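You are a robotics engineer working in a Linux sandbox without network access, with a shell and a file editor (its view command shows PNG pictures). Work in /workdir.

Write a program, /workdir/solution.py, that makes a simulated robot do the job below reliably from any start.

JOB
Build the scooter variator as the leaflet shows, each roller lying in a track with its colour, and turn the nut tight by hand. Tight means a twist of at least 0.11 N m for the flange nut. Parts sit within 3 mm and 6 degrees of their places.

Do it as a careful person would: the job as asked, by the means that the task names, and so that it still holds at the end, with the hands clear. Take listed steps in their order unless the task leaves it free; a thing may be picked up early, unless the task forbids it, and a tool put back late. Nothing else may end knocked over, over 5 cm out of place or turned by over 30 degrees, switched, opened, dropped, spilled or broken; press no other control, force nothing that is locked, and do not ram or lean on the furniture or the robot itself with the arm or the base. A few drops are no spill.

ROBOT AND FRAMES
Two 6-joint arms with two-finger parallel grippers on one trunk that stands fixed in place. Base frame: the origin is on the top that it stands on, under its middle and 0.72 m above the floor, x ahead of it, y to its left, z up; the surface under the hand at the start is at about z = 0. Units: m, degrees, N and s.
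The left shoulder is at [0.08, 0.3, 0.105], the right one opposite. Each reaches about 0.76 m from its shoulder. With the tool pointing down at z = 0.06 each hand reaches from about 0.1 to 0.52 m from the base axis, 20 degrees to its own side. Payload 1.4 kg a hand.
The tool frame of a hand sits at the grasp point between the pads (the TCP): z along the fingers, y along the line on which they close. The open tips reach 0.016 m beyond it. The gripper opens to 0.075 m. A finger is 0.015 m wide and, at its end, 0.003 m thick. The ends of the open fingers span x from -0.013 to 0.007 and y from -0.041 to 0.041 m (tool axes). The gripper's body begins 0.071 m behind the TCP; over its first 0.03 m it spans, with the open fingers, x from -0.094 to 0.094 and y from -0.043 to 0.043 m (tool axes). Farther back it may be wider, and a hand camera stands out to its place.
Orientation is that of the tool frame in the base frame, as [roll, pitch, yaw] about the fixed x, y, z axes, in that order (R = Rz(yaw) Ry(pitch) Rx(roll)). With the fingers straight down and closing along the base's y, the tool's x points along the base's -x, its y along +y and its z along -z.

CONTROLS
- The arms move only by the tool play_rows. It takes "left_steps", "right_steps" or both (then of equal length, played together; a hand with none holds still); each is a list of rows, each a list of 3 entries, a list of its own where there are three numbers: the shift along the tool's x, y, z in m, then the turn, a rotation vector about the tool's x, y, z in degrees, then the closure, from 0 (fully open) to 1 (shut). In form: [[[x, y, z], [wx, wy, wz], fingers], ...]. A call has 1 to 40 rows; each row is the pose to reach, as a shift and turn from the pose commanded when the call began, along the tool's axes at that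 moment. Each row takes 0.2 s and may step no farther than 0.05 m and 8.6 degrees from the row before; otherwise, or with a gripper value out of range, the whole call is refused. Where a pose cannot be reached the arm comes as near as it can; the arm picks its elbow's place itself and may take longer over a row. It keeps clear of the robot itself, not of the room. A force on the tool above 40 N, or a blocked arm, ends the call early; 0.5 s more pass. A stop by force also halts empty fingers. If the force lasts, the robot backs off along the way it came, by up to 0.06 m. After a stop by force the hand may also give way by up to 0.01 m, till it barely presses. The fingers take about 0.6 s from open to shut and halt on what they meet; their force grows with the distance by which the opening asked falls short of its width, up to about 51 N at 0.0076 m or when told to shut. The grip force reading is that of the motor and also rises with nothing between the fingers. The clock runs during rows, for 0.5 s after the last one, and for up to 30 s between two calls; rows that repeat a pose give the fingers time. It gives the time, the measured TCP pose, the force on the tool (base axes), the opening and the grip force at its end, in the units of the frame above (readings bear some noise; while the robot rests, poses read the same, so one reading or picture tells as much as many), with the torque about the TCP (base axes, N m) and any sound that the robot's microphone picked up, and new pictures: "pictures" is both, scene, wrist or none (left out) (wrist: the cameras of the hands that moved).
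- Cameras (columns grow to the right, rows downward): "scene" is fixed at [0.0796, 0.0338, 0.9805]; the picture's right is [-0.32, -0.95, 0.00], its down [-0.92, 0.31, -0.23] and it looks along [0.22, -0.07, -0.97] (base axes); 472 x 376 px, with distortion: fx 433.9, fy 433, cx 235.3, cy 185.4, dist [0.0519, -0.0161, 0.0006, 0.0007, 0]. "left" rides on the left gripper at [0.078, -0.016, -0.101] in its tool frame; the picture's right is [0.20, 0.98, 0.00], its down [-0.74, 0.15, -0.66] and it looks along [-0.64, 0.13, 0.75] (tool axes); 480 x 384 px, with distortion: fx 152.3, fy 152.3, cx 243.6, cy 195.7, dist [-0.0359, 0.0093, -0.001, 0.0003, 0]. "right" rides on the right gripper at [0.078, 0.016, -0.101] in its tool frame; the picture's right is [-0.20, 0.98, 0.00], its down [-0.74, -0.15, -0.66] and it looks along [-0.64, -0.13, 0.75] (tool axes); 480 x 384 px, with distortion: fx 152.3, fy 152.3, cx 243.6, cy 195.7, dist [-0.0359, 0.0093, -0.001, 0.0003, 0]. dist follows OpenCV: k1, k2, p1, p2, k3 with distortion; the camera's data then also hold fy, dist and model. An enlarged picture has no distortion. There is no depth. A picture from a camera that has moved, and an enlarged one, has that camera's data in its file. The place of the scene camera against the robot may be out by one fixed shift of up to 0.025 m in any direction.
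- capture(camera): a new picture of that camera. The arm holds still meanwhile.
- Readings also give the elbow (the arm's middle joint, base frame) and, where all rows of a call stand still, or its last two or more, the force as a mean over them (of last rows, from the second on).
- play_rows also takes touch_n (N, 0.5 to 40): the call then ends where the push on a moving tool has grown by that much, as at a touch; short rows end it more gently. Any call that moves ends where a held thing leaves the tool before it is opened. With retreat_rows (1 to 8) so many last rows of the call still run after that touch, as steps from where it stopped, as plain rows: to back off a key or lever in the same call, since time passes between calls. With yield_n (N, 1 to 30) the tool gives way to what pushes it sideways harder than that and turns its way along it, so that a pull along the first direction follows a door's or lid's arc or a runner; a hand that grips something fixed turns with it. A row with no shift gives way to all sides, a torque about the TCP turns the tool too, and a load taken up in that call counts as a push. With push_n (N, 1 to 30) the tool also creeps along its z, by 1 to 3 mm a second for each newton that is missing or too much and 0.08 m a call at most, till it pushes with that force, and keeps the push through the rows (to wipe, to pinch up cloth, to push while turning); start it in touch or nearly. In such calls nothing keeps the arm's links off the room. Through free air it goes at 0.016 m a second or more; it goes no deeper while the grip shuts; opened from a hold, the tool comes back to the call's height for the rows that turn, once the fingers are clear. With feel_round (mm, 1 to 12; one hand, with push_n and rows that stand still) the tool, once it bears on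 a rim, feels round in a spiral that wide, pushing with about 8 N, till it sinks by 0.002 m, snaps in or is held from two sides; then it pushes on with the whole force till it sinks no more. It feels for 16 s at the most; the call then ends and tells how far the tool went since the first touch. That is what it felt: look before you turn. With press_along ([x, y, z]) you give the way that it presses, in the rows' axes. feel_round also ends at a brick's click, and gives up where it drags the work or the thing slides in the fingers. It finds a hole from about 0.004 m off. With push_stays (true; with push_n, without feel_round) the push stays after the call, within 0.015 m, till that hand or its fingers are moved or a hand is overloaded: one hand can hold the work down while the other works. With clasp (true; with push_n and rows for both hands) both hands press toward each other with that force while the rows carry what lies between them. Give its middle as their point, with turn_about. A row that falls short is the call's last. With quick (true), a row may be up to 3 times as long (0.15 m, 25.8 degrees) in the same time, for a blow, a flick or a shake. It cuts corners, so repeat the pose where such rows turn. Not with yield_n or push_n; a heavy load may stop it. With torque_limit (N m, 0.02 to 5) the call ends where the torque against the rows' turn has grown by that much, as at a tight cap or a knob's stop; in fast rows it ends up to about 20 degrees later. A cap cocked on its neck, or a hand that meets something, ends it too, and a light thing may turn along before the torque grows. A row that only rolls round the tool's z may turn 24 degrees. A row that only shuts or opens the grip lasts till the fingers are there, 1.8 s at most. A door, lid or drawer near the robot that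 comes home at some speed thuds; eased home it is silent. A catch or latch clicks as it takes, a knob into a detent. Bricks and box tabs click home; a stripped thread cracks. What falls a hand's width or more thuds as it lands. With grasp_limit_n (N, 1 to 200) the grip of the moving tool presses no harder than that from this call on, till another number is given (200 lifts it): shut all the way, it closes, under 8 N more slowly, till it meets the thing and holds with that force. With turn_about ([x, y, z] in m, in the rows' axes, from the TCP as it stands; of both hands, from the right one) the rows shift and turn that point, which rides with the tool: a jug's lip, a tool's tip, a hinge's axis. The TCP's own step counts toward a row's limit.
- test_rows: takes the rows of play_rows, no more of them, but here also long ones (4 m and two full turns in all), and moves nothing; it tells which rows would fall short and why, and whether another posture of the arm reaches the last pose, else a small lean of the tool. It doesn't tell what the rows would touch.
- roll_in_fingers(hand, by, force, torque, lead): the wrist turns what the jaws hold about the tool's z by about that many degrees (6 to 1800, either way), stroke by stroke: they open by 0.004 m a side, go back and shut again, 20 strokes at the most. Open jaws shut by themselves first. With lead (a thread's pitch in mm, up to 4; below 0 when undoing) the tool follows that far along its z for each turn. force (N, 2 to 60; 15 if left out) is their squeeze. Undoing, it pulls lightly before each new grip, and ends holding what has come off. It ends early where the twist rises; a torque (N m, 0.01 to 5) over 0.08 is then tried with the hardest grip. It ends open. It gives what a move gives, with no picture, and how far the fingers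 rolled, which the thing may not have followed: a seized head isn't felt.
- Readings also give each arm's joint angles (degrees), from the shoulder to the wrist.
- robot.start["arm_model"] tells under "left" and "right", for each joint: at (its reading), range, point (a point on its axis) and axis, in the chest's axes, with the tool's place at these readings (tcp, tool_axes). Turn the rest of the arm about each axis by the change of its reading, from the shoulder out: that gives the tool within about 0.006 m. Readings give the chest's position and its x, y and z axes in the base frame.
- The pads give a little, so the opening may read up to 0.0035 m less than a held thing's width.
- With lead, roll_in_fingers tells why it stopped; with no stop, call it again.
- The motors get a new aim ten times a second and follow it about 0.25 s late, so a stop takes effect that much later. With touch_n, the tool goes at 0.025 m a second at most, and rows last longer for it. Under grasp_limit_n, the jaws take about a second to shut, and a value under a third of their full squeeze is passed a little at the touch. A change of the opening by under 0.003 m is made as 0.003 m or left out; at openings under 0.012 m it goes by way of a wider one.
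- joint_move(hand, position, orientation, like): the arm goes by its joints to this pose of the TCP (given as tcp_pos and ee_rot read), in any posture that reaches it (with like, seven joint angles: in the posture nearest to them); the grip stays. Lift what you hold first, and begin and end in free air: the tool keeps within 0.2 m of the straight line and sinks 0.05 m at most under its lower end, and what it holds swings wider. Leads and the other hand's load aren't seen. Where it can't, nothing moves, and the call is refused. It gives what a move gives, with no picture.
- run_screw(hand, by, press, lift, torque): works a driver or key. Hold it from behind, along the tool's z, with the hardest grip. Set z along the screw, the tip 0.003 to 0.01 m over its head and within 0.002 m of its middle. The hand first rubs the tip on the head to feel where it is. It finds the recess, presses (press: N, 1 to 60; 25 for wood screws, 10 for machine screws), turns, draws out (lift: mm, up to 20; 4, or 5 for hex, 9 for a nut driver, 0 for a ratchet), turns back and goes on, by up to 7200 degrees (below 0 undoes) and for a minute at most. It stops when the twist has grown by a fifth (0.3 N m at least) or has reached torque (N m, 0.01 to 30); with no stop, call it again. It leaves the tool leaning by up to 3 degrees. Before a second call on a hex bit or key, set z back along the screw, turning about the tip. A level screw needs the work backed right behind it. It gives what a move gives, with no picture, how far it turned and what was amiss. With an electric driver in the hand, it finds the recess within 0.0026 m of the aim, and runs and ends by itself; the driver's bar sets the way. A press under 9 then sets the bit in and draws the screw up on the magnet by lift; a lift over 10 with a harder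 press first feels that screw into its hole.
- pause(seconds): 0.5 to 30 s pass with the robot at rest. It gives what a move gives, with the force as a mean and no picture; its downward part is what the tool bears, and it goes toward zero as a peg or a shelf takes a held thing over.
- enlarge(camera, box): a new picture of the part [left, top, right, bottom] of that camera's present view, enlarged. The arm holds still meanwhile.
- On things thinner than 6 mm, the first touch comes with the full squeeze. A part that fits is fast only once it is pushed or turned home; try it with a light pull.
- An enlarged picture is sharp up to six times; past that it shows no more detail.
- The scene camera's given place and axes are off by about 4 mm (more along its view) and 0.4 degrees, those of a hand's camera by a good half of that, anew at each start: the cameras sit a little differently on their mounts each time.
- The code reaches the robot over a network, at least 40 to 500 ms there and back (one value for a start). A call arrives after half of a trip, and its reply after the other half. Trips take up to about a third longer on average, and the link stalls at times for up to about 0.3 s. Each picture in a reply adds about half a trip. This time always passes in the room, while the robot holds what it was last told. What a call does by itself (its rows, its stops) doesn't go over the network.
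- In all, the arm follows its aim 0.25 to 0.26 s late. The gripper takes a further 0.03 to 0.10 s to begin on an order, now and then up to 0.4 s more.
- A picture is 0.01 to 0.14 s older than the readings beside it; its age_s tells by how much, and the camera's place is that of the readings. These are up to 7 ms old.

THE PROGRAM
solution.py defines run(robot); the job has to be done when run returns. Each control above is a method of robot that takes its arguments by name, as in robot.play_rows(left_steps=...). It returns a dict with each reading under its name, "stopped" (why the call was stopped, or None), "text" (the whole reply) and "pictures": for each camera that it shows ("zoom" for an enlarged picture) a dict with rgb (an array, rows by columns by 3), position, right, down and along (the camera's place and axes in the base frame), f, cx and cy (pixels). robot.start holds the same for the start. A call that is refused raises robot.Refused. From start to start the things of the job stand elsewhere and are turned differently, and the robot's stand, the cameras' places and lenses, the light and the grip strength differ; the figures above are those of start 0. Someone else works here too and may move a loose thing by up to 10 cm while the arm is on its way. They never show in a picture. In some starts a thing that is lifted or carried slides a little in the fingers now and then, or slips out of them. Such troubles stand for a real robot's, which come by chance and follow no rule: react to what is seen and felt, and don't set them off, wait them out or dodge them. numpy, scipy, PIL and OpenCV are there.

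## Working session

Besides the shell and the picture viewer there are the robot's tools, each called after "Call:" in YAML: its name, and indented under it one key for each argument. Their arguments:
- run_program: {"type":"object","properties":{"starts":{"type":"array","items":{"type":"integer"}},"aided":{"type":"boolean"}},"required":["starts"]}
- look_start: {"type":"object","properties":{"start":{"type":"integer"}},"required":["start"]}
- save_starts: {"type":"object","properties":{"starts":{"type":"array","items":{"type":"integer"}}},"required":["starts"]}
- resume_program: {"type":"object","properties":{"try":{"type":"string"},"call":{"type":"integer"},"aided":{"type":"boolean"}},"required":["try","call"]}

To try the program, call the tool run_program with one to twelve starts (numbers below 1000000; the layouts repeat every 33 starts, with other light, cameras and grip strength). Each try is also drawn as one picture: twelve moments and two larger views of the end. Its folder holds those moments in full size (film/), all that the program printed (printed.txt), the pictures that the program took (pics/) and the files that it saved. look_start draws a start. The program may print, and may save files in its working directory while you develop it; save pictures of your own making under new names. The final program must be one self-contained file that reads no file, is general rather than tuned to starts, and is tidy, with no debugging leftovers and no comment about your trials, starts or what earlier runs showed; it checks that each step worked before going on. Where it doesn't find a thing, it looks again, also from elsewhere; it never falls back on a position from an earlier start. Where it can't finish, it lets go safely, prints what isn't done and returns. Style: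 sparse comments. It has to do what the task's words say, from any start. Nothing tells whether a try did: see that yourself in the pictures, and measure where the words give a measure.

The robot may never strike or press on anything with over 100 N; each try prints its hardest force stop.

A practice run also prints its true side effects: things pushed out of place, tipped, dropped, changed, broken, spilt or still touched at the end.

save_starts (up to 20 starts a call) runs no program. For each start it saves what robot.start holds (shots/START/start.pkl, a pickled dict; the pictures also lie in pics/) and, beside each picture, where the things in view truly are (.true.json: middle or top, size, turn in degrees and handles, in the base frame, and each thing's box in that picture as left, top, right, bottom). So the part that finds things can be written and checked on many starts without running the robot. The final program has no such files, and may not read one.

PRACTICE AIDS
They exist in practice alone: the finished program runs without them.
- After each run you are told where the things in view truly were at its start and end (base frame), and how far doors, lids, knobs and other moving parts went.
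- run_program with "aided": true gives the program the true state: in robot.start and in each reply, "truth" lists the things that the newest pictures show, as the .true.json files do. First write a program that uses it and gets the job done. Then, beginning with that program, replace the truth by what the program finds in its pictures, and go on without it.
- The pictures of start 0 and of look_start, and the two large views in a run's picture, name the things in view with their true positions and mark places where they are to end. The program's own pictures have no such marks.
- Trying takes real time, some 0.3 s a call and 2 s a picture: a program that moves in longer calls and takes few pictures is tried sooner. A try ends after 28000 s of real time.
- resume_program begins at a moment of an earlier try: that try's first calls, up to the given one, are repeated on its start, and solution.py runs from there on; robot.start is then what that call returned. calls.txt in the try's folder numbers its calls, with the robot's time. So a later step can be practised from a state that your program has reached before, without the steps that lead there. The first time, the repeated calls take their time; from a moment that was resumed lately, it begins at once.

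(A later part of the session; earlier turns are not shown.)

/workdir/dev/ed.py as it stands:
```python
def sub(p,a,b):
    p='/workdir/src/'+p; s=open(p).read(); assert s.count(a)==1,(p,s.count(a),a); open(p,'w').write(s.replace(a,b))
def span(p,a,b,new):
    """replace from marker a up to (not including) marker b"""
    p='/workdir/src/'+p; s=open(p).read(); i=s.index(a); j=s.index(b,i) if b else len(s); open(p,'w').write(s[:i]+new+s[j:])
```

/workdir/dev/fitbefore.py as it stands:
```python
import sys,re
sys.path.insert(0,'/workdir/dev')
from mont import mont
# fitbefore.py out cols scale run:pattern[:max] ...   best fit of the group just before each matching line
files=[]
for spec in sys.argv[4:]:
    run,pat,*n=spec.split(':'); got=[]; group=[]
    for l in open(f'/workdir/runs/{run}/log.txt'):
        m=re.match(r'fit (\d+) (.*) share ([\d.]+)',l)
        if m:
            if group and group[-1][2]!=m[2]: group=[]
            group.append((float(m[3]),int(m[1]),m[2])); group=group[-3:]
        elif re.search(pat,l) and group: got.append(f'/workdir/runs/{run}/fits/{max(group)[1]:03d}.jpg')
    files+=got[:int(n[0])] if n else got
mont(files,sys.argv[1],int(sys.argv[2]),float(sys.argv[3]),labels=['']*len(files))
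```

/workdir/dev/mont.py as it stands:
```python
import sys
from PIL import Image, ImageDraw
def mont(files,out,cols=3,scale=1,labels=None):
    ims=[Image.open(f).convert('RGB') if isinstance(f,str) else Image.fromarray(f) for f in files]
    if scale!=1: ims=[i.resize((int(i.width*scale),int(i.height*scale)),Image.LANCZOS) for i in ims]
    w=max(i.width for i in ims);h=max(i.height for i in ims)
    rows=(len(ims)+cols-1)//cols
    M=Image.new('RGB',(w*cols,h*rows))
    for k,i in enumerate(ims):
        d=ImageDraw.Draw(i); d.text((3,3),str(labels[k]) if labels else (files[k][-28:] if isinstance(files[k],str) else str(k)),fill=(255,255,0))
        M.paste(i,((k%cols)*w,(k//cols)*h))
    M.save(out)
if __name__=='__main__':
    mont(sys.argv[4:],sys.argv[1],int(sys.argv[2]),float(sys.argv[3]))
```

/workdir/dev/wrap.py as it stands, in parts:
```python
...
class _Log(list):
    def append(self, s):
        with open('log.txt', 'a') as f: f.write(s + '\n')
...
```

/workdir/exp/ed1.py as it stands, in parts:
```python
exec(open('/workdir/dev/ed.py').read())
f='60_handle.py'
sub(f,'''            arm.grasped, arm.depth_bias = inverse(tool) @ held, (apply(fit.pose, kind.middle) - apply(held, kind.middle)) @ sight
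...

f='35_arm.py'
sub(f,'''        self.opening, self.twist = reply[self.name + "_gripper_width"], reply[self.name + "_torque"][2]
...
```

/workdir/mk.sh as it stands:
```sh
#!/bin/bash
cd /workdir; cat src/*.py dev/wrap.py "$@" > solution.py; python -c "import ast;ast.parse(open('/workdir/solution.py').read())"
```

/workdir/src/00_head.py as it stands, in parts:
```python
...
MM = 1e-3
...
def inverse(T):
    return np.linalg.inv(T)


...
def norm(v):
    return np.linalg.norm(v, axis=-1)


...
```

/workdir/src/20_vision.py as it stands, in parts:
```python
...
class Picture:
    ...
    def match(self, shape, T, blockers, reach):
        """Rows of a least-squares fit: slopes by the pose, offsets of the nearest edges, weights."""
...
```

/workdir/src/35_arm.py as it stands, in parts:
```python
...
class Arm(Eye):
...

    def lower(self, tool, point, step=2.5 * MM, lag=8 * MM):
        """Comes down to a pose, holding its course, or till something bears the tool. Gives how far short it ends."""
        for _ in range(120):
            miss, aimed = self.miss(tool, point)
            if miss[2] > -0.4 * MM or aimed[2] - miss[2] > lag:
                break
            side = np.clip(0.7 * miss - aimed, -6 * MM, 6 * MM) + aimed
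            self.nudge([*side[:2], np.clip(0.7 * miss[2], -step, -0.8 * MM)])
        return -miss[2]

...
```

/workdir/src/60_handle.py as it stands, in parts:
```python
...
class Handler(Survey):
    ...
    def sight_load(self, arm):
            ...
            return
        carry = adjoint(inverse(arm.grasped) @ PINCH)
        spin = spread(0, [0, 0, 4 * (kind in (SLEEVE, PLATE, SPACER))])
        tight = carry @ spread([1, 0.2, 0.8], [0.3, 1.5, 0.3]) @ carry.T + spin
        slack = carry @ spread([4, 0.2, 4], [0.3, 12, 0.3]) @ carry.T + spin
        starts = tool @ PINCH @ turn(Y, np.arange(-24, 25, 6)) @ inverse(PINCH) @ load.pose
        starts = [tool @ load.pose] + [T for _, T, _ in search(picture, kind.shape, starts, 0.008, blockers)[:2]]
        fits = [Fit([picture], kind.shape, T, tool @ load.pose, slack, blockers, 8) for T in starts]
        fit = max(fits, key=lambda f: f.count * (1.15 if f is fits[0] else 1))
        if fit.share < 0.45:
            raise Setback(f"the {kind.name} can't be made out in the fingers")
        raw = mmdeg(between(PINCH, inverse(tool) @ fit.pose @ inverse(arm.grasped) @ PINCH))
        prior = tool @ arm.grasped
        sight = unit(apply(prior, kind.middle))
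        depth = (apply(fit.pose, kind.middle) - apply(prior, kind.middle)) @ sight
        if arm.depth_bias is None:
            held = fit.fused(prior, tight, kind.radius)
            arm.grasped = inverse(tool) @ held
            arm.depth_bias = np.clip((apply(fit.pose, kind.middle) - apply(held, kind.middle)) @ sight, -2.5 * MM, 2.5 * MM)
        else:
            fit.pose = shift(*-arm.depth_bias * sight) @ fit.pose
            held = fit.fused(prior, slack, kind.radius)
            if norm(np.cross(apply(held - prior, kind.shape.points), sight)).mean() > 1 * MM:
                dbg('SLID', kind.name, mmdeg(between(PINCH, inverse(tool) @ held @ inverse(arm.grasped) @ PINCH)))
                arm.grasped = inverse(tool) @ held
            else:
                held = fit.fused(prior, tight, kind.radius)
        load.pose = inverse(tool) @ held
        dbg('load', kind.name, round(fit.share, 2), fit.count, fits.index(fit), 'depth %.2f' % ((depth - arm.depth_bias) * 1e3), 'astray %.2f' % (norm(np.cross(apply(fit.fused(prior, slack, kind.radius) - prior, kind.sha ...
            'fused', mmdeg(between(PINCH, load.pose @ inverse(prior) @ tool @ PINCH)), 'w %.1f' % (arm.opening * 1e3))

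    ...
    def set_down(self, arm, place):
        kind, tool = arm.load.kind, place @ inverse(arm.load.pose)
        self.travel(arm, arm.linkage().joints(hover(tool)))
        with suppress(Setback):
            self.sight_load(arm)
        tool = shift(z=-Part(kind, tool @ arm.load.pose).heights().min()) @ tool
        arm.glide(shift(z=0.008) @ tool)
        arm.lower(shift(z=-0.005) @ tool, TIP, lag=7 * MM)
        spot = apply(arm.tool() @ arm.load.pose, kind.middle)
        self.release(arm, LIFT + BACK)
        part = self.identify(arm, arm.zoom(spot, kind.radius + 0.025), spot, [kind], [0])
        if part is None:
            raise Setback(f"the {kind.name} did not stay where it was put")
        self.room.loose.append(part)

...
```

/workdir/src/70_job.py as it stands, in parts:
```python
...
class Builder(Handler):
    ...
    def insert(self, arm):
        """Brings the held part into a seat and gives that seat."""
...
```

```bash
cd /workdir && f() { grep -v '^fit\|^CHECK\|^twist\|^stroke' runs/031_start$1/log.txt | grep -B$3 -A$4 "$2" | cut -c1-165; echo; }; f 20 SLID 6 8; f 21 SLID 5 9; f 28 BLOCKED 7 9;  f 26 RELAY 0 30 | grep -v '^load\|^   moved\|^aim'; python dev/fitbefore.py view/z.png 3 0.9 "031_start20:^SLID" "031_start21:^SLID" "031_start20:^pick slide piece right short 3.6"
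```

```text
table slide piece 0.83/64 0.83/54
   moved [-0.67  0.2  -0.   -0.    0.    0.87] contrast 0.94 tilt 0.0 [171.56 -80.23   8.5 ]
table slide piece 0.88/73 0.88/62
   moved [-0.17  0.2   0.   -0.    0.   -0.19] contrast 0.92 tilt 0.0 [171.81 -80.32   8.5 ]
pick slide piece left short -0.2 [ 0.09 -0.43  0.16 -0.23 -0.19  0.11]
load slide piece 0.61 73 0 depth -1.99 astray 0.58 raw [ 1.82 -0.67 -3.94  0.49  3.41  0.62] fused [ 0.2  -0.21 -1.44  0.14  2.61  0.07] w 17.3
SLID slide piece [-3.79  0.28  4.05 -0.11 -3.57 -0.04]
load slide piece 0.91 88 1 depth 7.16 astray 1.04 raw [-3.14  0.32  3.34 -0.05 -3.54 -0.41] fused [-3.79  0.28  4.05 -0.11 -3.57 -0.04] w 17.3
load slide piece 0.87 84 0 depth 1.44 astray 0.10 raw [ 0.7   0.13 -0.82  0.36 -0.11 -0.17] fused [-0.13  0.13  0.28 -0.03 -0.1  -0.04] w 17.3
aim slide piece [ 1.32  0.29 -6.34] [-0.26 -0.38  0.27] [-39.  18.  -3.  73.   4. -97.]
load slide piece 0.9 87 0 depth 1.49 astray 0.10 raw [ 0.66  0.15 -0.8   0.34 -0.01 -0.14] fused [-0.14  0.14  0.27 -0.04 -0.02 -0.03] w 17.3
aim slide piece [ 0.42  0.9  -1.26] [ 0.01 -0.22  0.27] [-39.  18.  -2.  72.   4. -97.]
load slide piece 0.91 87 0 depth 1.46 astray 0.13 raw [ 0.68  0.16 -0.82  0.26  0.02 -0.13] fused [-0.11  0.15  0.24 -0.05  0.01 -0.04] w 17.3
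aim slide piece [0.38 0.09 0.44] [-0.12 -0.21  0.16] [-39.  18.  -1.  72.   4. -96.]
entered slide piece 0.0 [ 0.04 -0.14 -6.53] [-0.28 -0.34 -5.93]

   moved [-0.46 -1.14  0.   -0.    0.    0.27] contrast 1.00 tilt 0.0 [411.28 291.28  19.15]
table green roller 0.76/54 0.82/54
   moved [-0.61  0.35  0.    0.    0.   -0.04] contrast 1.00 tilt 0.0 [410.57 291.3   19.15]
pick green roller left short -0.4 [ 0.49 -0.57  0.37  0.12 -0.36  0.01]
load green roller 0.62 55 1 depth -2.63 astray 1.00 raw [ 2.11 -0.86 -4.71 -1.45 -0.29  1.77] fused [-0.12 -0.24 -1.49 -0.1  -0.06  0.13] w 12.8
SLID green roller [-2.75  0.15  5.27 -0.02  0.99  0.02]
load green roller 0.96 23 0 depth 7.34 astray 1.04 raw [-2.16  0.11  4.43 -0.27  0.75  0.31] fused [-2.75  0.15  5.27 -0.02  0.99  0.02] w 12.8
load green roller 0.96 22 0 depth 2.61 astray 0.29 raw [-0.04  0.    0.1  -0.2  -0.09  0.21] fused [-0.42  0.    0.6  -0.01  0.06  0.02] w 12.8
aim green roller [ -0.65  -0.36 -10.65] [ 0.18 -0.   -0.37] [-50.  18.   1.  70.  -1.  40.]
load green roller 1.0 22 0 depth 2.32 astray 0.25 raw [ 0.12 -0.24 -0.1   0.08  0.4   0.09] fused [-0.39 -0.08  0.67  0.02  0.08  0.01] w 12.8
aim green roller [-0.47 -0.3   0.05] [ 0.07  0.   -0.11] [-50.  18.   3.  67.  -1.  40.]
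entered green roller -0.8 [-0.82 -0.38 -2.66] [ 0.94  0.03 -1.34]
lowered green roller -0.8 [-0.82 -0.38 -2.66] [ 0.94  0.03 -1.34]
seated green roller 0.8 123 [ 0.63  0.27  0.57 -0.29  0.    1.76] [-0.27 25.63 53.57] tilt 0.3
plan green roller 3.2 left lean 0.0 tilt 0.0

aim slide piece [ 1.98  1.2  -5.46] [-0.17 -0.19  0.13] [43.  4. 14. 67.  3. 44.]
load slide piece 0.83 91 0 depth 0.37 astray 0.15 raw [-1.29 -0.13  1.66 -0.08  0.68 -0.29] fused [-0.22  0.05  0.12 -0.03  0.49 -0.03] w 17.2
aim slide piece [ 0.46 -0.71  0.16] [-0.06  0.1  -0.18] [43.  5. 14. 66.  3. 44.]
load slide piece 0.84 92 0 depth 0.29 astray 0.14 raw [-1.23 -0.12  1.59 -0.07  0.63 -0.27] fused [-0.2   0.05  0.1  -0.03  0.44 -0.03] w 17.2
aim slide piece [ 0.21 -0.42  0.16] [-0.05  0.07 -0.25] [43.  5. 14. 66.  3. 44.]
entered slide piece -0.0 [-0.62 -0.17 -6.48] [ 0.33  0.84 -4.67]
lowered slide piece 8.0 [-0.45 -0.64 -4.99] [ 0.01 -0.87 15.33]
BLOCKED slide piece 0
load slide piece 0.83 91 0 depth 0.24 astray 0.13 raw [-1.21 -0.12  1.55 -0.01  0.62 -0.17] fused [-0.18  0.04  0.07 -0.02  0.44 -0.02] w 17.2
aim slide piece [ 0.36  0.96 -9.2 ] [-0.57 -0.46  0.16] [42.  4. 13. 68.  3. 44.]
load slide piece 0.83 91 0 depth 0.35 astray 0.14 raw [-1.26 -0.13  1.65 -0.13  0.68 -0.24] fused [-0.2   0.05  0.12 -0.04  0.48 -0.03] w 17.2
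aim slide piece [-0.27  0.26 -0.13] [-0.1   0.12  0.28] [43.  5. 14. 66.  3. 44.]
entered slide piece -0.2 [-0.29 -0.41 -6.28] [ 0.29  0.43 -5.05]
lowered slide piece 0.4 [ 0.38 -1.2   2.61] [ 0.55 -0.83 25.45]
seated slide piece 0.81 114 [-0.42  0.15 -1.21  0.01 -3.06 -0.36] [-41.68  -0.15  56.49] tilt 3.1
plan slide piece 3.5 right lean 10.0 tilt 0.0 RELAY [ 0.2  -0.35] 0.0 10.0
table slide piece 0.91/69 0.91/59

plan slide piece 2.9 left lean 0.0 tilt 0.0 RELAY [0.35 0.13] 0.0 0.0
table slide piece 0.92/69 0.92/58
table slide piece 0.91/74 0.91/62
pick slide piece left short 0.1 [-0.25  0.66 -0.11  0.07 -0.17  0.11]
ident left slide piece 0.93 contrast 1.00 tilt 0.0 [349.65 130.03   8.5 ]
plan slide piece 1.6 left lean 0.0 tilt 0.0
table slide piece 0.87/76 0.87/64
table slide piece 0.89/80 0.89/68
pick slide piece left short 0.3 [-0.57  0.56 -0.35 -0.35 -0.31 -0.18]
entered slide piece -0.0 [ 0.61 -0.15 -6.49] [-0.05 -0.07 -5.66]
lowered slide piece 0.5 [0.74 0.63 2.54] [ 0.33  0.35 21.89]
seated slide piece 0.87 118 [-0.71 -0.07 -1.25  0.67  0.59 -0.31] [-41.39   0.07  56.45] tilt 0.9
plan spacer 2.5 left lean 0.0 tilt 0.0
table spacer 0.95/99 0.95/84
```

View /workdir/view/z.png

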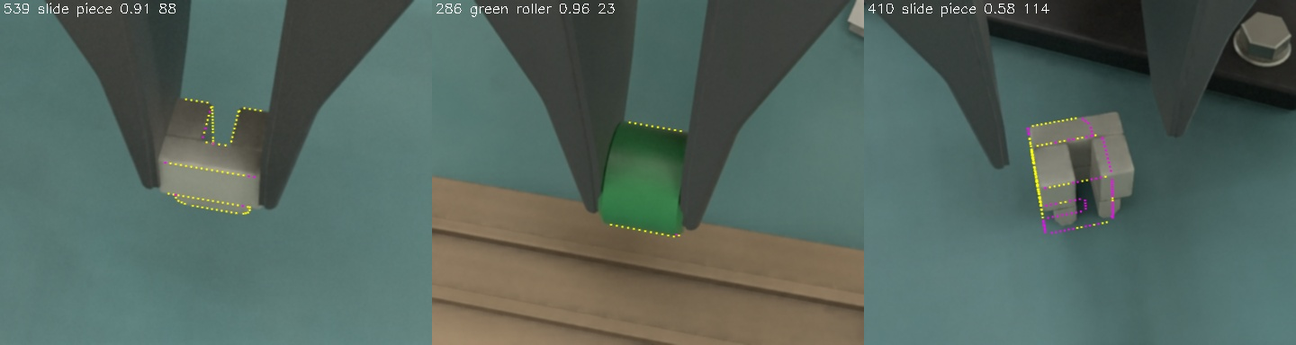

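```bash
cd /workdir && grep -B14 'SLID' runs/031_start20/log.txt | grep '^fit' | tail -6; grep -B14 'SLID' runs/031_start21/log.txt | grep '^fit' | tail -6; python - <<'E'
import sys; sys.path.insert(0,'dev')
from mont import mont
mont([f'runs/031_start20/fits/{n:03d}.jpg' for n in (535,536,537)]+[f'runs/031_start21/fits/{n:03d}.jpg' for n in (283,284,285)],'view/z.png',3,.9,labels=['']*6)
E
```

```text
fit 535 slide piece share 0.61 n 73 moved [-2.61 -0.79  3.95 -0.49  3.41 -0.62]
fit 536 slide piece share 0.86 n 83 moved [ 3.11  0.16 -2.05  0.06 -0.73  0.43]
fit 537 slide piece share 0.76 n 74 moved [ 1.59  0.09 -1.32  0.01  4.18  0.09]
fit 538 slide piece share 0.52 n 69 moved [-4.02 -1.08  4.5  -0.7   2.03 -0.69]
fit 539 slide piece share 0.91 n 88 moved [ 4.02  0.34 -3.17  0.04 -3.54  0.4 ]
fit 540 slide piece share 0.76 n 72 moved [ 4.43  0.45 -4.17 -0.09 -0.94  0.84]
fit 281 green roller share 0.74 n 39 moved [ 0.38 -0.27 -0.76  0.07  0.04 -0.55]
fit 282 green roller share 0.62 n 55 moved [-2.12 -0.86  4.71  1.45 -0.29 -1.77]
fit 283 green roller share 0.59 n 52 moved [-2.09 -0.86  4.68  1.41 -0.29 -1.81]
fit 284 green roller share 0.96 n 23 moved [ 2.17  0.1  -4.44  0.26  0.75 -0.31]
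fit 285 green roller share 0.96 n 23 moved [ 2.17  0.1  -4.44  0.26  0.75 -0.31]
fit 286 green roller share 0.96 n 23 moved [ 2.17  0.1  -4.44  0.26  0.75 -0.31]
```

View /workdir/view/z.png

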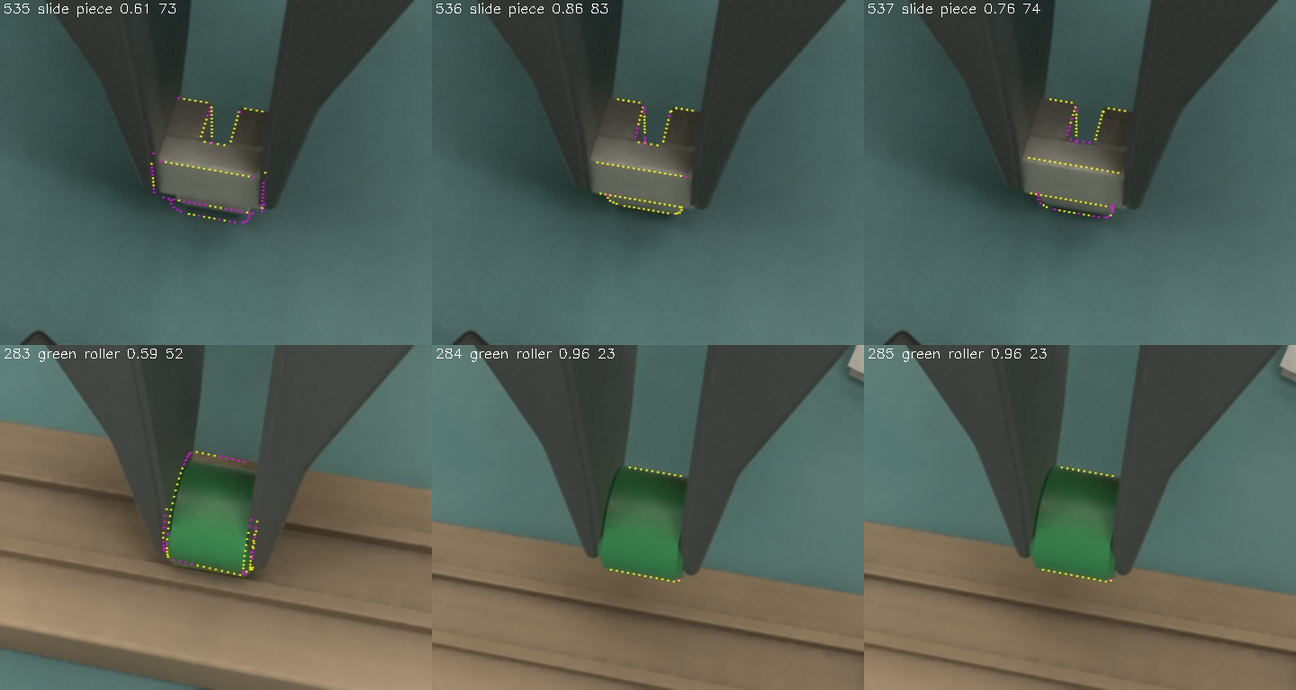

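```bash
cd /workdir && python - <<'E'
import glob,re,numpy as np
G=[]
for f in sorted(glob.glob('runs/0*_start*/log.txt')):
    if f[5:8]<'022': continue
    g=[]
    for l in open(f):
        m=re.match(r'fit (\d+) (.*) share ([\d.]+) n (\d+) moved \[(.*)\]',l)
        if m: g.append((float(m[3]),int(m[4]),np.array(m[5].split(),float),m[2],int(m[1])))
        elif l.startswith('load') and 'hidden' not in l: G.append((f,g[-3:]))
print(len(G))
rules={'count':lambda s,n,first:n*(1.15 if first else 1)}
for k in .45,.55,.65:
    for b in 0,3,6: rules[f'merit{k}+{b}']=lambda s,n,first,k=k,b=b:n-k*n/max(s,.01)+b*first
for name,r in rules.items():
    d=[];out=[]
    for f,g in G:
        i=max(range(3),key=lambda i:r(g[i][0],g[i][1],i==0)); x=np.linalg.norm(g[i][2][:3]); d.append(x)
        if x>3.6: out.append(f'{f[5:8]}/{f.split("start")[1][:2]}:{g[i][4]}{g[i][3][:3]}({g[i][0]})')
    d=np.array(d); print(name,(d>2.5).sum(),(d>3.6).sum(),d.mean().round(3),out[:9])
E
```

```text
1238
count 86 28 1.126 ['022/12:496sli(0.91)', '022/18:205gre(0.6)', '022/18:207gre(1.0)', '022/18:214gre(0.86)', '022/18:240gre(0.62)', '022/18:241gre(1.0)', '022/18:248gre(0.95)', '028/19:549sli(0.8)', '028/19:555sli(0.69)']
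merit0.45+0 88 28 1.143 ['022/12:496sli(0.91)', '022/18:205gre(0.6)', '022/18:207gre(1.0)', '022/18:214gre(0.86)', '022/18:240gre(0.62)', '022/18:241gre(1.0)', '022/18:248gre(0.95)', '022/7/:441sli(0.96)', '028/19:549sli(0.8)']
merit0.45+3 82 24 1.127 ['022/12:496sli(0.91)', '022/18:207gre(1.0)', '022/18:214gre(0.86)', '022/18:240gre(0.62)', '022/18:241gre(1.0)', '022/18:248gre(0.95)', '028/19:549sli(0.8)', '028/19:555sli(0.69)', '028/19:603sli(0.62)']
merit0.45+6 82 24 1.119 ['022/12:496sli(0.91)', '022/18:207gre(1.0)', '022/18:214gre(0.86)', '022/18:241gre(1.0)', '022/18:248gre(0.95)', '028/19:549sli(0.8)', '028/19:555sli(0.69)', '028/19:603sli(0.62)', '028/27:107red(0.78)']
merit0.55+0 86 27 1.141 ['022/12:496sli(0.91)', '022/18:207gre(1.0)', '022/18:214gre(0.86)', '022/18:241gre(1.0)', '022/18:248gre(0.95)', '022/7/:441sli(0.96)', '028/19:549sli(0.8)', '028/19:557sli(0.7)', '028/19:603sli(0.62)']
merit0.55+3 85 26 1.138 ['022/12:496sli(0.91)', '022/18:207gre(1.0)', '022/18:214gre(0.86)', '022/18:241gre(1.0)', '022/18:248gre(0.95)', '028/19:549sli(0.8)', '028/19:555sli(0.69)', '028/19:603sli(0.62)', '028/23:494sli(0.91)']
merit0.55+6 84 24 1.124 ['022/12:496sli(0.91)', '022/18:207gre(1.0)', '022/18:214gre(0.86)', '022/18:241gre(1.0)', '022/18:248gre(0.95)', '028/19:549sli(0.8)', '028/19:555sli(0.69)', '028/19:603sli(0.62)', '028/27:107red(0.78)']
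merit0.65+0 90 30 1.16 ['022/12:496sli(0.91)', '022/18:207gre(1.0)', '022/18:214gre(0.86)', '022/18:241gre(1.0)', '022/18:248gre(0.95)', '022/7/:402sli(0.95)', '022/7/:406sli(0.9)', '028/19:549sli(0.8)', '028/19:557sli(0.7)']
merit0.65+3 86 27 1.143 ['022/12:496sli(0.91)', '022/18:207gre(1.0)', '022/18:214gre(0.86)', '022/18:241gre(1.0)', '022/18:248gre(0.95)', '028/19:549sli(0.8)', '028/19:555sli(0.69)', '028/19:603sli(0.62)', '028/23:494sli(0.91)']
merit0.65+6 87 27 1.136 ['022/12:496sli(0.91)', '022/18:207gre(1.0)', '022/18:214gre(0.86)', '022/18:241gre(1.0)', '022/18:248gre(0.95)', '028/19:549sli(0.8)', '028/19:555sli(0.69)', '028/19:603sli(0.62)', '028/23:494sli(0.91)']
```

```bash
cd /workdir && python - <<'E'
exec(open('dev/ed.py').read())
sub('60_handle.py','''key=lambda f: f.count * (1.15 if f is fits[0] else 1))''','''key=lambda f: f.merit + 5 * (f is fits[0]))''')
sub('60_handle.py','''            arm.grasped = inverse(tool) @ held
            arm.depth_bias = np.clip(''','''            if fit.share > 0.7:
                arm.grasped = inverse(tool) @ held
                arm.depth_bias = np.clip(''')
sub('35_arm.py','lag=8 * MM','lag=11 * MM')
sub('60_handle.py','TIP, lag=7 * MM)','TIP, lag=9 * MM)')
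E
find . -iname '*leaf*' | head; ls runs | head -20; ls runs/00[1-3]*/pics | head -40
```

```text
003_start0
004_start4
005_start0
006_start0
007_start0
008_start0
009_start0
010_start0
011_start0
012_start0
012_start19
012_start2
013_start0
013_start13
013_start19
014_start0
015_start0
016_start0
016_start1
016_start3
000_left.json
000_left.png
000_right.json
000_right.png
000_scene.json
000_scene.png
001_zoom.json
001_zoom.png
002_zoom.json
002_zoom.png
003_zoom.json
003_zoom.png
004_zoom.json
004_zoom.png
```

```bash
cd /workdir && python - <<'E'
import sys,glob; sys.path.insert(0,'dev')
from mont import mont
fs=sorted(glob.glob('runs/003_start0/pics/00*_zoom.png'))+sorted(glob.glob('runs/004_start4/pics/*_zoom.png'))[:8]
print(fs); mont(fs,'view/z.png',4,.7)
E
```

```text
['runs/003_start0/pics/001_zoom.png', 'runs/003_start0/pics/002_zoom.png', 'runs/003_start0/pics/003_zoom.png', 'runs/003_start0/pics/004_zoom.png', 'runs/004_start4/pics/001_zoom.png', 'runs/004_start4/pics/002_zoom.png', 'runs/004_start4/pics/003_zoom.png', 'runs/004_start4/pics/004_zoom.png', 'runs/004_start4/pics/005_zoom.png', 'runs/004_start4/pics/006_zoom.png', 'runs/004_start4/pics/007_zoom.png', 'runs/004_start4/pics/008_zoom.png']
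```

View /workdir/view/z.png

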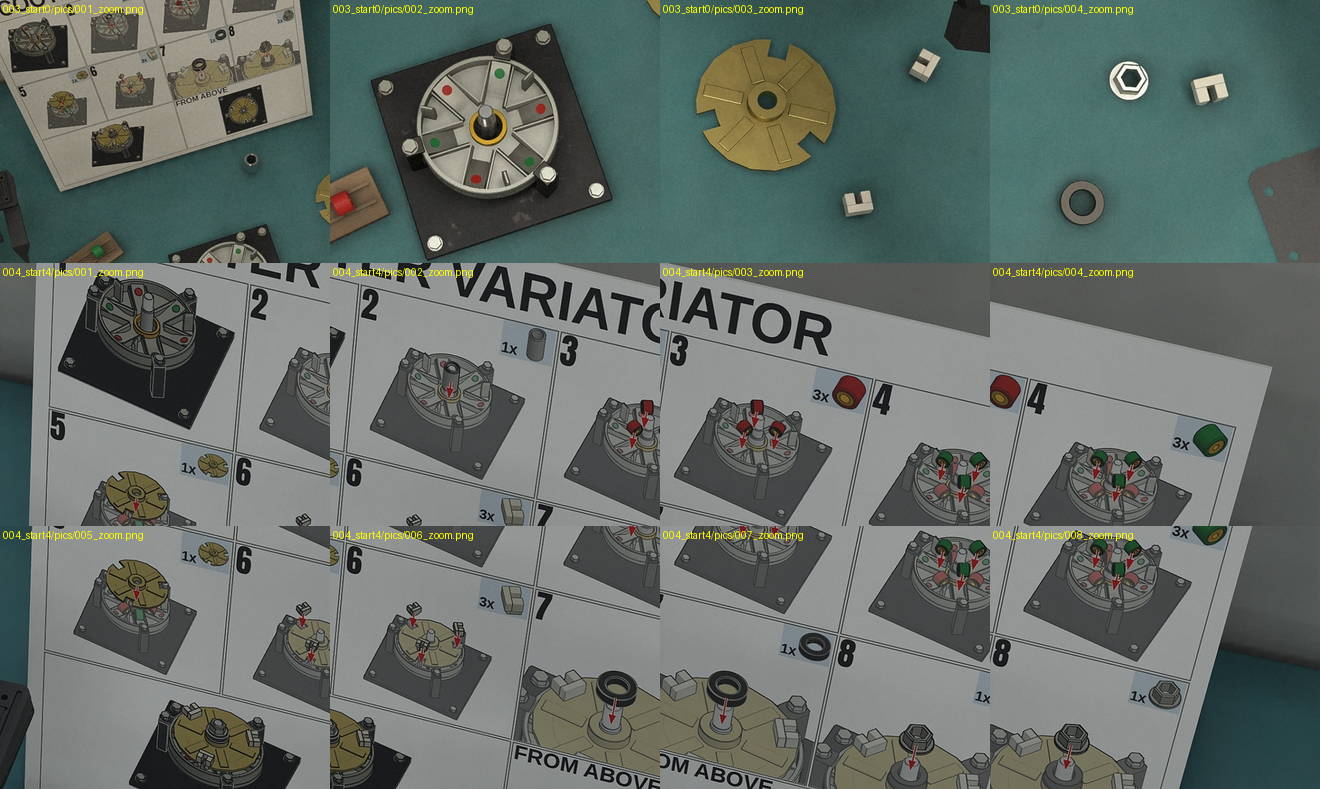

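```bash
cd /workdir && sed -i "s/'depth %.2f' % ((depth - arm.depth_bias) \* 1e3)/'depth %.2f' % ((depth - (arm.depth_bias or 0)) * 1e3)/" src/60_handle.py && ./mk.sh
```

```text
(no output)
```

Call:
run_program:
  starts: [29,30,31,32,34,35,42,46]

```text
start 29: the program ran to its end; ended at 1305 s after 971 calls; force stops 0; side effects: none; picture: runs/032_start29/film.png
truly, at the start (base frame, m): long steel sleeve middle [0.174, -0.245, 0.019], turned 18.0 degrees; red roller middle [0.256, 0.438, 0.019], turned 174.0 degrees; red roller middle [0.251, 0.384, 0.019], turned 174.0 degrees; red roller middle [0.245, 0.329, 0.019], turned 174.0 degrees; green roller middle [0.395, 0.399, 0.019], turned 172.0 degrees; green roller middle [0.387, 0.344, 0.019], turned 172.0 degrees; green roller middle [0.379, 0.29, 0.019], turned 172.0 degrees; notched ramp plate middle [0.314, -0.02, 0.006], turned -53.0 degrees; white slide piece middle [0.138, 0.199, 0.009], turned -29.0 degrees; white slide piece middle [0.417, 0.192, 0.009], turned 158.0 degrees; white slide piece middle [0.438, -0.173, 0.009], turned 19.0 degrees; flange nut middle [0.089, -0.07, 0.006], turned 127.0 degrees; grooved roller strip middle [0.386, 0.344, 0.006], turned -98.0 degrees; grooved roller strip middle [0.25, 0.384, 0.006], turned -96.0 degrees; leaflet middle [0.554, 0.07, 0.133], turned -91.0 degrees; belt spray can middle [0.625, 0.65, 0.095], turned -65.0 degrees
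truly, at the end (base frame, m): red roller middle [0.224, 0.163, 0.053], turned 150.0 degrees; red roller middle [0.266, 0.162, 0.053], turned 29.0 degrees; red roller middle [0.245, 0.125, 0.053], turned -90.0 degrees; green roller middle [0.266, 0.138, 0.053], turned -31.0 degrees; green roller middle [0.224, 0.138, 0.053], turned -148.0 degrees; green roller middle [0.245, 0.174, 0.053], turned 87.0 degrees; notched ramp plate middle [0.245, 0.15, 0.068], turned -91.0 degrees; white slide piece middle [0.203, 0.15, 0.067], turned 180.0 degrees; white slide piece middle [0.266, 0.114, 0.067], turned -60.0 degrees; short black spacer middle [0.245, 0.15, 0.078], turned -11.0 degrees; flange nut middle [0.245, 0.15, 0.088], turned 89.0 degrees; grooved roller strip middle [0.25, 0.384, 0.006], turned -96.0 degrees; grooved roller strip middle [0.386, 0.344, 0.006], turned -98.0 degrees
Setback: the slide piece can't reach its seat as it is held
The variator is built and its nut is tight.

start 30: the program ran to its end; ended at 1048 s after 828 calls; force stops 0; side effects: none; picture: runs/032_start30/film.png
truly, at the start (base frame, m): long steel sleeve middle [0.355, 0.033, 0.019], turned 176.0 degrees; red roller middle [0.252, 0.357, 0.019], turned -168.0 degrees; red roller middle [0.264, 0.304, 0.019], turned -168.0 degrees; red roller middle [0.276, 0.25, 0.019], turned -168.0 degrees; green roller middle [0.35, 0.319, 0.019], turned 178.0 degrees; green roller middle [0.348, 0.264, 0.019], turned 178.0 degrees; green roller middle [0.347, 0.209, 0.019], turned 178.0 degrees; notched ramp plate middle [0.3, -0.194, 0.006], turned -8.0 degrees; white slide piece middle [0.154, 0.12, 0.009], turned -69.0 degrees; white slide piece middle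 [0.185, -0.193, 0.009], turned -31.0 degrees; white slide piece middle [0.386, -0.116, 0.009], turned -105.0 degrees; short black spacer middle [0.44, 0.09, 0.004], turned 45.0 degrees; flange nut middle [0.128, -0.197, 0.006], turned 160.0 degrees; grooved roller strip middle [0.348, 0.264, 0.006], turned -92.0 degrees; grooved roller strip middle [0.264, 0.304, 0.006], turned -78.0 degrees; leaflet middle [0.58, 0.098, 0.133], turned -91.0 degrees
truly, at the end (base frame, m): long steel sleeve middle [0.245, 0.05, 0.043], turned 174.0 degrees; red roller middle [0.224, 0.062, 0.053], turned 150.0 degrees; red roller middle [0.266, 0.062, 0.053], turned 30.0 degrees; red roller middle [0.245, 0.025, 0.053], turned 91.0 degrees; green roller middle [0.245, 0.075, 0.053], turned -90.0 degrees; green roller middle [0.224, 0.038, 0.053], turned -150.0 degrees; green roller middle [0.266, 0.038, 0.053], turned 148.0 degrees; notched ramp plate middle [0.245, 0.05, 0.068], turned -91.0 degrees; white slide piece middle [0.266, 0.086, 0.067], turned 60.0 degrees; white slide piece middle [0.203, 0.05, 0.067], turned 180.0 degrees; white slide piece middle [0.266, 0.014, 0.067], turned -61.0 degrees; short black spacer middle [0.245, 0.05, 0.078], turned -123.0 degrees; flange nut middle [0.245, 0.05, 0.088], turned -32.0 degrees; grooved roller strip middle [0.264, 0.304, 0.006], turned -78.0 degrees; grooved roller strip middle [0.348, 0.264, 0.006], turned -92.0 degrees
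The variator is built and its nut is tight.

start 31: the program ran to its end; ended at 1314 s after 856 calls; force stops 0; side effects: none; picture: runs/032_start31/film.png
truly, at the start (base frame, m): long steel sleeve middle [0.189, -0.095, 0.019], turned -176.0 degrees; red roller middle [0.211, 0.285, 0.019], turned 170.0 degrees; red roller middle [0.201, 0.231, 0.019], turned 170.0 degrees; red roller middle [0.192, 0.177, 0.019], turned 170.0 degrees; green roller middle [0.368, 0.274, 0.019], turned 179.0 degrees; green roller middle [0.368, 0.219, 0.019], turned 179.0 degrees; green roller middle [0.367, 0.164, 0.019], turned 179.0 degrees; notched ramp plate middle [0.19, -0.327, 0.006], turned -136.0 degrees; white slide piece middle [0.437, -0.04, 0.009], turned 50.0 degrees; white slide piece middle [0.263, -0.16, 0.009], turned -100.0 degrees; white slide piece middle [0.303, -0.133, 0.009], turned -143.0 degrees; short black spacer middle [0.302, -0.204, 0.004], turned 34.0 degrees; flange nut middle [0.186, -0.186, 0.006], turned -21.0 degrees; grooved roller strip middle [0.367, 0.219, 0.006], turned -91.0 degrees; grooved roller strip middle [0.201, 0.231, 0.006], turned -100.0 degrees; leaflet middle [0.576, -0.111, 0.133], turned -94.0 degrees
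truly, at the end (base frame, m): long steel sleeve middle [0.295, 0.0, 0.043], turned 168.0 degrees; red roller middle [0.295, -0.024, 0.053], turned -89.0 degrees; red roller middle [0.273, 0.012, 0.053], turned 150.0 degrees; red roller middle [0.316, 0.012, 0.053], turned 29.0 degrees; green roller middle [0.274, -0.012, 0.053], turned -151.0 degrees; green roller middle [0.295, 0.024, 0.053], turned 90.0 degrees; green roller middle [0.316, -0.012, 0.053], turned 149.0 degrees; notched ramp plate middle [0.295, 0.0, 0.068], turned -91.0 degrees; white slide piece middle [0.316, 0.036, 0.067], turned 60.0 degrees; white slide piece middle [0.316, -0.036, 0.067], turned -61.0 degrees; white slide piece middle [0.253, 0.0, 0.067], turned -180.0 degrees; short black spacer middle [0.295, 0.0, 0.078], turned -89.0 degrees; flange nut middle [0.295, 0.0, 0.088], turned -151.0 degrees; grooved roller strip middle [0.201, 0.231, 0.006], turned -100.0 degrees; grooved roller strip middle [0.367, 0.219, 0.006], turned -91.0 degrees
The variator is built and its nut is tight.

start 32: the program ran to its end; ended at 1304 s after 1074 calls; force stops 0; side effects: none; picture: runs/032_start32/film.png
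truly, at the start (base frame, m): long steel sleeve middle [0.118, 0.103, 0.019], turned -95.0 degrees; red roller middle [0.232, 0.406, 0.019], turned -165.0 degrees; red roller middle [0.246, 0.353, 0.019], turned -165.0 degrees; red roller middle [0.26, 0.3, 0.019], turned -165.0 degrees; green roller middle [0.37, 0.361, 0.019], turned -176.0 degrees; green roller middle [0.374, 0.306, 0.019], turned -176.0 degrees; green roller middle [0.377, 0.251, 0.019], turned -176.0 degrees; notched ramp plate middle [0.432, 0.028, 0.006], turned 91.0 degrees; white slide piece middle [0.116, -0.191, 0.009], turned -173.0 degrees; white slide piece middle [0.354, -0.234, 0.009], turned 43.0 degrees; white slide piece middle [0.309, -0.086, 0.009], turned -34.0 degrees; short black spacer middle [0.37, -0.158, 0.004], turned 12.0 degrees; flange nut middle [0.188, -0.023, 0.006], turned 175.0 degrees; grooved roller strip middle [0.374, 0.306, 0.006], turned -86.0 degrees; grooved roller strip middle [0.246, 0.353, 0.006], turned -75.0 degrees; leaflet middle [0.607, 0.109, 0.133], turned -94.0 degrees
truly, at the end (base frame, m): long steel sleeve middle [0.295, 0.1, 0.043], turned 47.0 degrees; red roller middle [0.274, 0.112, 0.053], turned 150.0 degrees; green roller middle [0.274, 0.087, 0.053], turned 30.0 degrees; green roller middle [0.315, 0.088, 0.053], turned -30.0 degrees; notched ramp plate middle [0.295, 0.1, 0.068], turned 29.0 degrees; white slide piece middle [0.316, 0.136, 0.067], turned 60.0 degrees; white slide piece middle [0.253, 0.1, 0.067], turned 180.0 degrees; white slide piece middle [0.316, 0.064, 0.067], turned -60.0 degrees; short black spacer middle [0.295, 0.1, 0.078], turned 24.0 degrees; flange nut middle [0.295, 0.1, 0.088], turned -151.0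 degrees; grooved roller strip middle [0.246, 0.353, 0.006], turned -75.0 degrees; grooved roller strip middle [0.374, 0.306, 0.006], turned -86.0 degrees
Setback: the sleeve is not where it was
The variator is built and its nut is tight.

start 34: the program ran to its end; ended at 1190 s after 835 calls; force stops 0; side effects: none; picture: runs/032_start34/film.png
truly, at the start (base frame, m): long steel sleeve middle [0.484, 0.056, 0.019], turned 44.0 degrees; red roller middle [0.161, 0.315, 0.019], turned -177.0 degrees; red roller middle [0.164, 0.26, 0.019], turned -177.0 degrees; red roller middle [0.167, 0.206, 0.019], turned -177.0 degrees; green roller middle [0.336, 0.281, 0.019], turned -152.0 degrees; green roller middle [0.362, 0.232, 0.019], turned -152.0 degrees; green roller middle [0.389, 0.184, 0.019], turned -152.0 degrees; notched ramp plate middle [0.323, -0.174, 0.006], turned -77.0 degrees; white slide piece middle [0.48, 0.139, 0.009], turned 59.0 degrees; white slide piece middle [0.448, 0.013, 0.009], turned 59.0 degrees; white slide piece middle [0.401, 0.117, 0.009], turned -154.0 degrees; short black spacer middle [0.232, -0.301, 0.004], turned -97.0 degrees; flange nut middle [0.102, -0.022, 0.006], turned -133.0 degrees; grooved roller strip middle [0.362, 0.232, 0.006], turned -62.0 degrees; grooved roller strip middle [0.164, 0.26, 0.006], turned -87.0 degrees; leaflet middle [0.619, 0.005, 0.133], turned -88.0 degrees
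truly, at the end (base frame, m): long steel sleeve middle [0.295, 0.05, 0.043], turned 29.0 degrees; red roller middle [0.273, 0.062, 0.053], turned -29.0 degrees; red roller middle [0.316, 0.062, 0.053], turned 30.0 degrees; green roller middle [0.274, 0.038, 0.053], turned -150.0 degrees; green roller middle [0.295, 0.074, 0.053], turned 90.0 degrees; green roller middle [0.316, 0.038, 0.053], turned -33.0 degrees; notched ramp plate middle [0.295, 0.05, 0.068], turned -90.0 degrees; white slide piece middle [0.253, 0.05, 0.067], turned 179.0 degrees; white slide piece middle [0.316, 0.014, 0.067], turned -60.0 degrees; white slide piece middle [0.316, 0.086, 0.067], turned 60.0 degrees; short black spacer middle [0.295, 0.05, 0.078], turned -143.0 degrees; flange nut middle [0.295, 0.05, 0.088], turned -90.0 degrees; grooved roller strip middle [0.164, 0.26, 0.006], turned -87.0 degrees; grooved roller strip middle [0.362, 0.232, 0.006], turned -62.0 degrees
The variator is built and its nut is tight.

start 35: the program ran to its end; ended at 1024 s after 828 calls; force stops 0; side effects: none; picture: runs/032_start35/film.png
truly, at the start (base frame, m): long steel sleeve middle [0.122, -0.155, 0.019], turned -100.0 degrees; red roller middle [0.278, -0.021, 0.019], turned 174.0 degrees; red roller middle [0.272, -0.076, 0.019], turned 174.0 degrees; red roller middle [0.267, -0.131, 0.019], turned 174.0 degrees; green roller middle [0.369, -0.012, 0.019], turned 173.0 degrees; green roller middle [0.362, -0.066, 0.019], turned 173.0 degrees; green roller middle [0.356, -0.121, 0.019], turned 173.0 degrees; notched ramp plate middle [0.306, -0.637, 0.006], turned -71.0 degrees; white slide piece middle [0.4, -0.177, 0.009], turned -101.0 degrees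; white slide piece middle [0.076, -0.64, 0.009], turned -12.0 degrees; white slide piece middle [0.383, -0.286, 0.009], turned -81.0 degrees; short black spacer middle [0.369, -0.448, 0.004], turned 153.0 degrees; flange nut middle [0.184, -0.424, 0.006], turned 21.0 degrees; leaflet middle [0.601, -0.361, 0.133], turned -86.0 degrees; grooved roller strip middle [0.362, -0.066, 0.006], turned -97.0 degrees; grooved roller strip middle [0.272, -0.076, 0.006], turned -96.0 degrees
truly, at the end (base frame, m): long steel sleeve middle [0.295, -0.3, 0.043], turned 157.0 degrees; red roller middle [0.317, -0.288, 0.053], turned -150.0 degrees; red roller middle [0.295, -0.324, 0.053], turned -90.0 degrees; red roller middle [0.274, -0.288, 0.053], turned 151.0 degrees; green roller middle [0.295, -0.275, 0.053], turned -90.0 degrees; green roller middle [0.274, -0.312, 0.053], turned -150.0 degrees; notched ramp plate middle [0.295, -0.3, 0.068], turned 149.0 degrees; white slide piece middle [0.253, -0.3, 0.067], turned 180.0 degrees; white slide piece middle [0.316, -0.264, 0.067], turned 59.0 degrees; white slide piece middle [0.316, -0.337, 0.067], turned -60.0 degrees; short black spacer middle [0.295, -0.3, 0.078], turned 138.0 degrees; flange nut middle [0.295, -0.3, 0.088], turned 152.0 degrees
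The variator is built and its nut is tight.

start 42: the program ran to its end; ended at 1160 s after 955 calls; force stops 0; side effects: none; picture: runs/032_start42/film.png
truly, at the start (base frame, m): long steel sleeve middle [0.336, -0.316, 0.019], turned -17.0 degrees; red roller middle [0.142, 0.252, 0.019], turned 179.0 degrees; red roller middle [0.141, 0.197, 0.019], turned 179.0 degrees; red roller middle [0.14, 0.142, 0.019], turned 179.0 degrees; green roller middle [0.404, 0.29, 0.019], turned -165.0 degrees; green roller middle [0.418, 0.237, 0.019], turned -165.0 degrees; green roller middle [0.432, 0.183, 0.019], turned -165.0 degrees; notched ramp plate middle [0.024, -0.134, 0.006], turned -69.0 degrees; white slide piece middle [0.399, -0.247, 0.009], turned -151.0 degrees; white slide piece middle [0.267, -0.254, 0.009], turned 34.0 degrees; short black spacer middle [0.428, 0.031, 0.004], turned 101.0 degrees; flange nut middle [0.186, -0.153, 0.006], turned -32.0 degrees; grooved roller strip middle [0.418, 0.236, 0.006], turned -75.0 degrees; grooved roller strip middle [0.141, 0.197, 0.006], turned -91.0 degrees; leaflet middle [0.607, 0.029, 0.133], turned -88.0 degrees; belt spray can middle [0.675, 0.5, 0.095], turned -65.0 degrees
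truly, at the end (base frame, m): long steel sleeve middle [0.295, 0.0, 0.043], turned -166.0 degrees; red roller middle [0.295, -0.024, 0.053], turned -89.0 degrees; red roller middle [0.274, 0.012, 0.053], turned 150.0 degrees; red roller middle [0.317, 0.012, 0.053], turned -150.0 degrees; green roller middle [0.274, -0.012, 0.053], turned 30.0 degrees; green roller middle [0.295, 0.024, 0.053], turned 90.0 degrees; green roller middle [0.316, -0.012, 0.053], turned -30.0 degrees; notched ramp plate middle [0.295, 0.0, 0.068], turned 29.0 degrees; white slide piece middle [0.316, 0.036, 0.067], turned 60.0 degrees; white slide piece middle [0.316, -0.036, 0.067], turned -61.0 degrees; short black spacer middle [0.295, 0.0, 0.078], turned 99.0 degrees; flange nut middle [0.295, 0.0, 0.088], turned -151.0 degrees; grooved roller strip middle [0.141, 0.197, 0.006], turned -91.0 degrees; grooved roller strip middle [0.418, 0.236, 0.006], turned -75.0 degrees
The variator is built and its nut is tight.

start 46: the program ran to its end; ended at 1085 s after 844 calls; force stops 0; side effects: none; picture: runs/032_start46/film.png
truly, at the start (base frame, m): long steel sleeve middle [0.265, -0.044, 0.019], turned 20.0 degrees; red roller middle [0.222, 0.337, 0.019], turned -170.0 degrees; red roller middle [0.231, 0.283, 0.019], turned -170.0 degrees; green roller middle [0.301, 0.346, 0.019], turned -172.0 degrees; green roller middle [0.309, 0.292, 0.019], turned -172.0 degrees; green roller middle [0.317, 0.237, 0.019], turned -172.0 degrees; notched ramp plate middle [0.398, -0.096, 0.006], turned 10.0 degrees; white slide piece middle [0.064, 0.041, 0.009], turned 175.0 degrees; white slide piece middle [0.405, 0.146, 0.009], turned 108.0 degrees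; white slide piece middle [0.392, 0.08, 0.009], turned 175.0 degrees; short black spacer middle [0.379, -0.255, 0.004], turned 67.0 degrees; flange nut middle [0.161, -0.048, 0.006], turned 77.0 degrees; grooved roller strip middle [0.309, 0.292, 0.006], turned -82.0 degrees; grooved roller strip middle [0.222, 0.337, 0.006], turned -80.0 degrees; leaflet middle [0.573, 0.066, 0.133], turned -91.0 degrees; belt spray can middle [0.625, 0.6, 0.095], turned -65.0 degrees
truly, at the end (base frame, m): long steel sleeve middle [0.245, 0.1, 0.043], turned -115.0 degrees; red roller middle [0.245, 0.076, 0.053], turned -90.0 degrees; red roller middle [0.266, 0.111, 0.053], turned 30.0 degrees; green roller middle [0.225, 0.088, 0.053], turned -151.0 degrees; green roller middle [0.245, 0.124, 0.053], turned 90.0 degrees; green roller middle [0.266, 0.088, 0.053], turned -30.0 degrees; notched ramp plate middle [0.245, 0.1, 0.068], turned -91.0 degrees; white slide piece middle [0.266, 0.064, 0.067], turned -61.0 degrees; white slide piece middle [0.266, 0.136, 0.067], turned 60.0 degrees; white slide piece middle [0.203, 0.1, 0.067], turned 179.0 degrees; short black spacer middle [0.245, 0.1, 0.078], turned -24.0 degrees; flange nut middle [0.245, 0.1, 0.088], turned -31.0 degrees; grooved roller strip middle [0.222, 0.337, 0.006], turned -80.0 degrees; grooved roller strip middle [0.309, 0.292, 0.006], turned -82.0 degrees
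The variator is built and its nut is tight.
```

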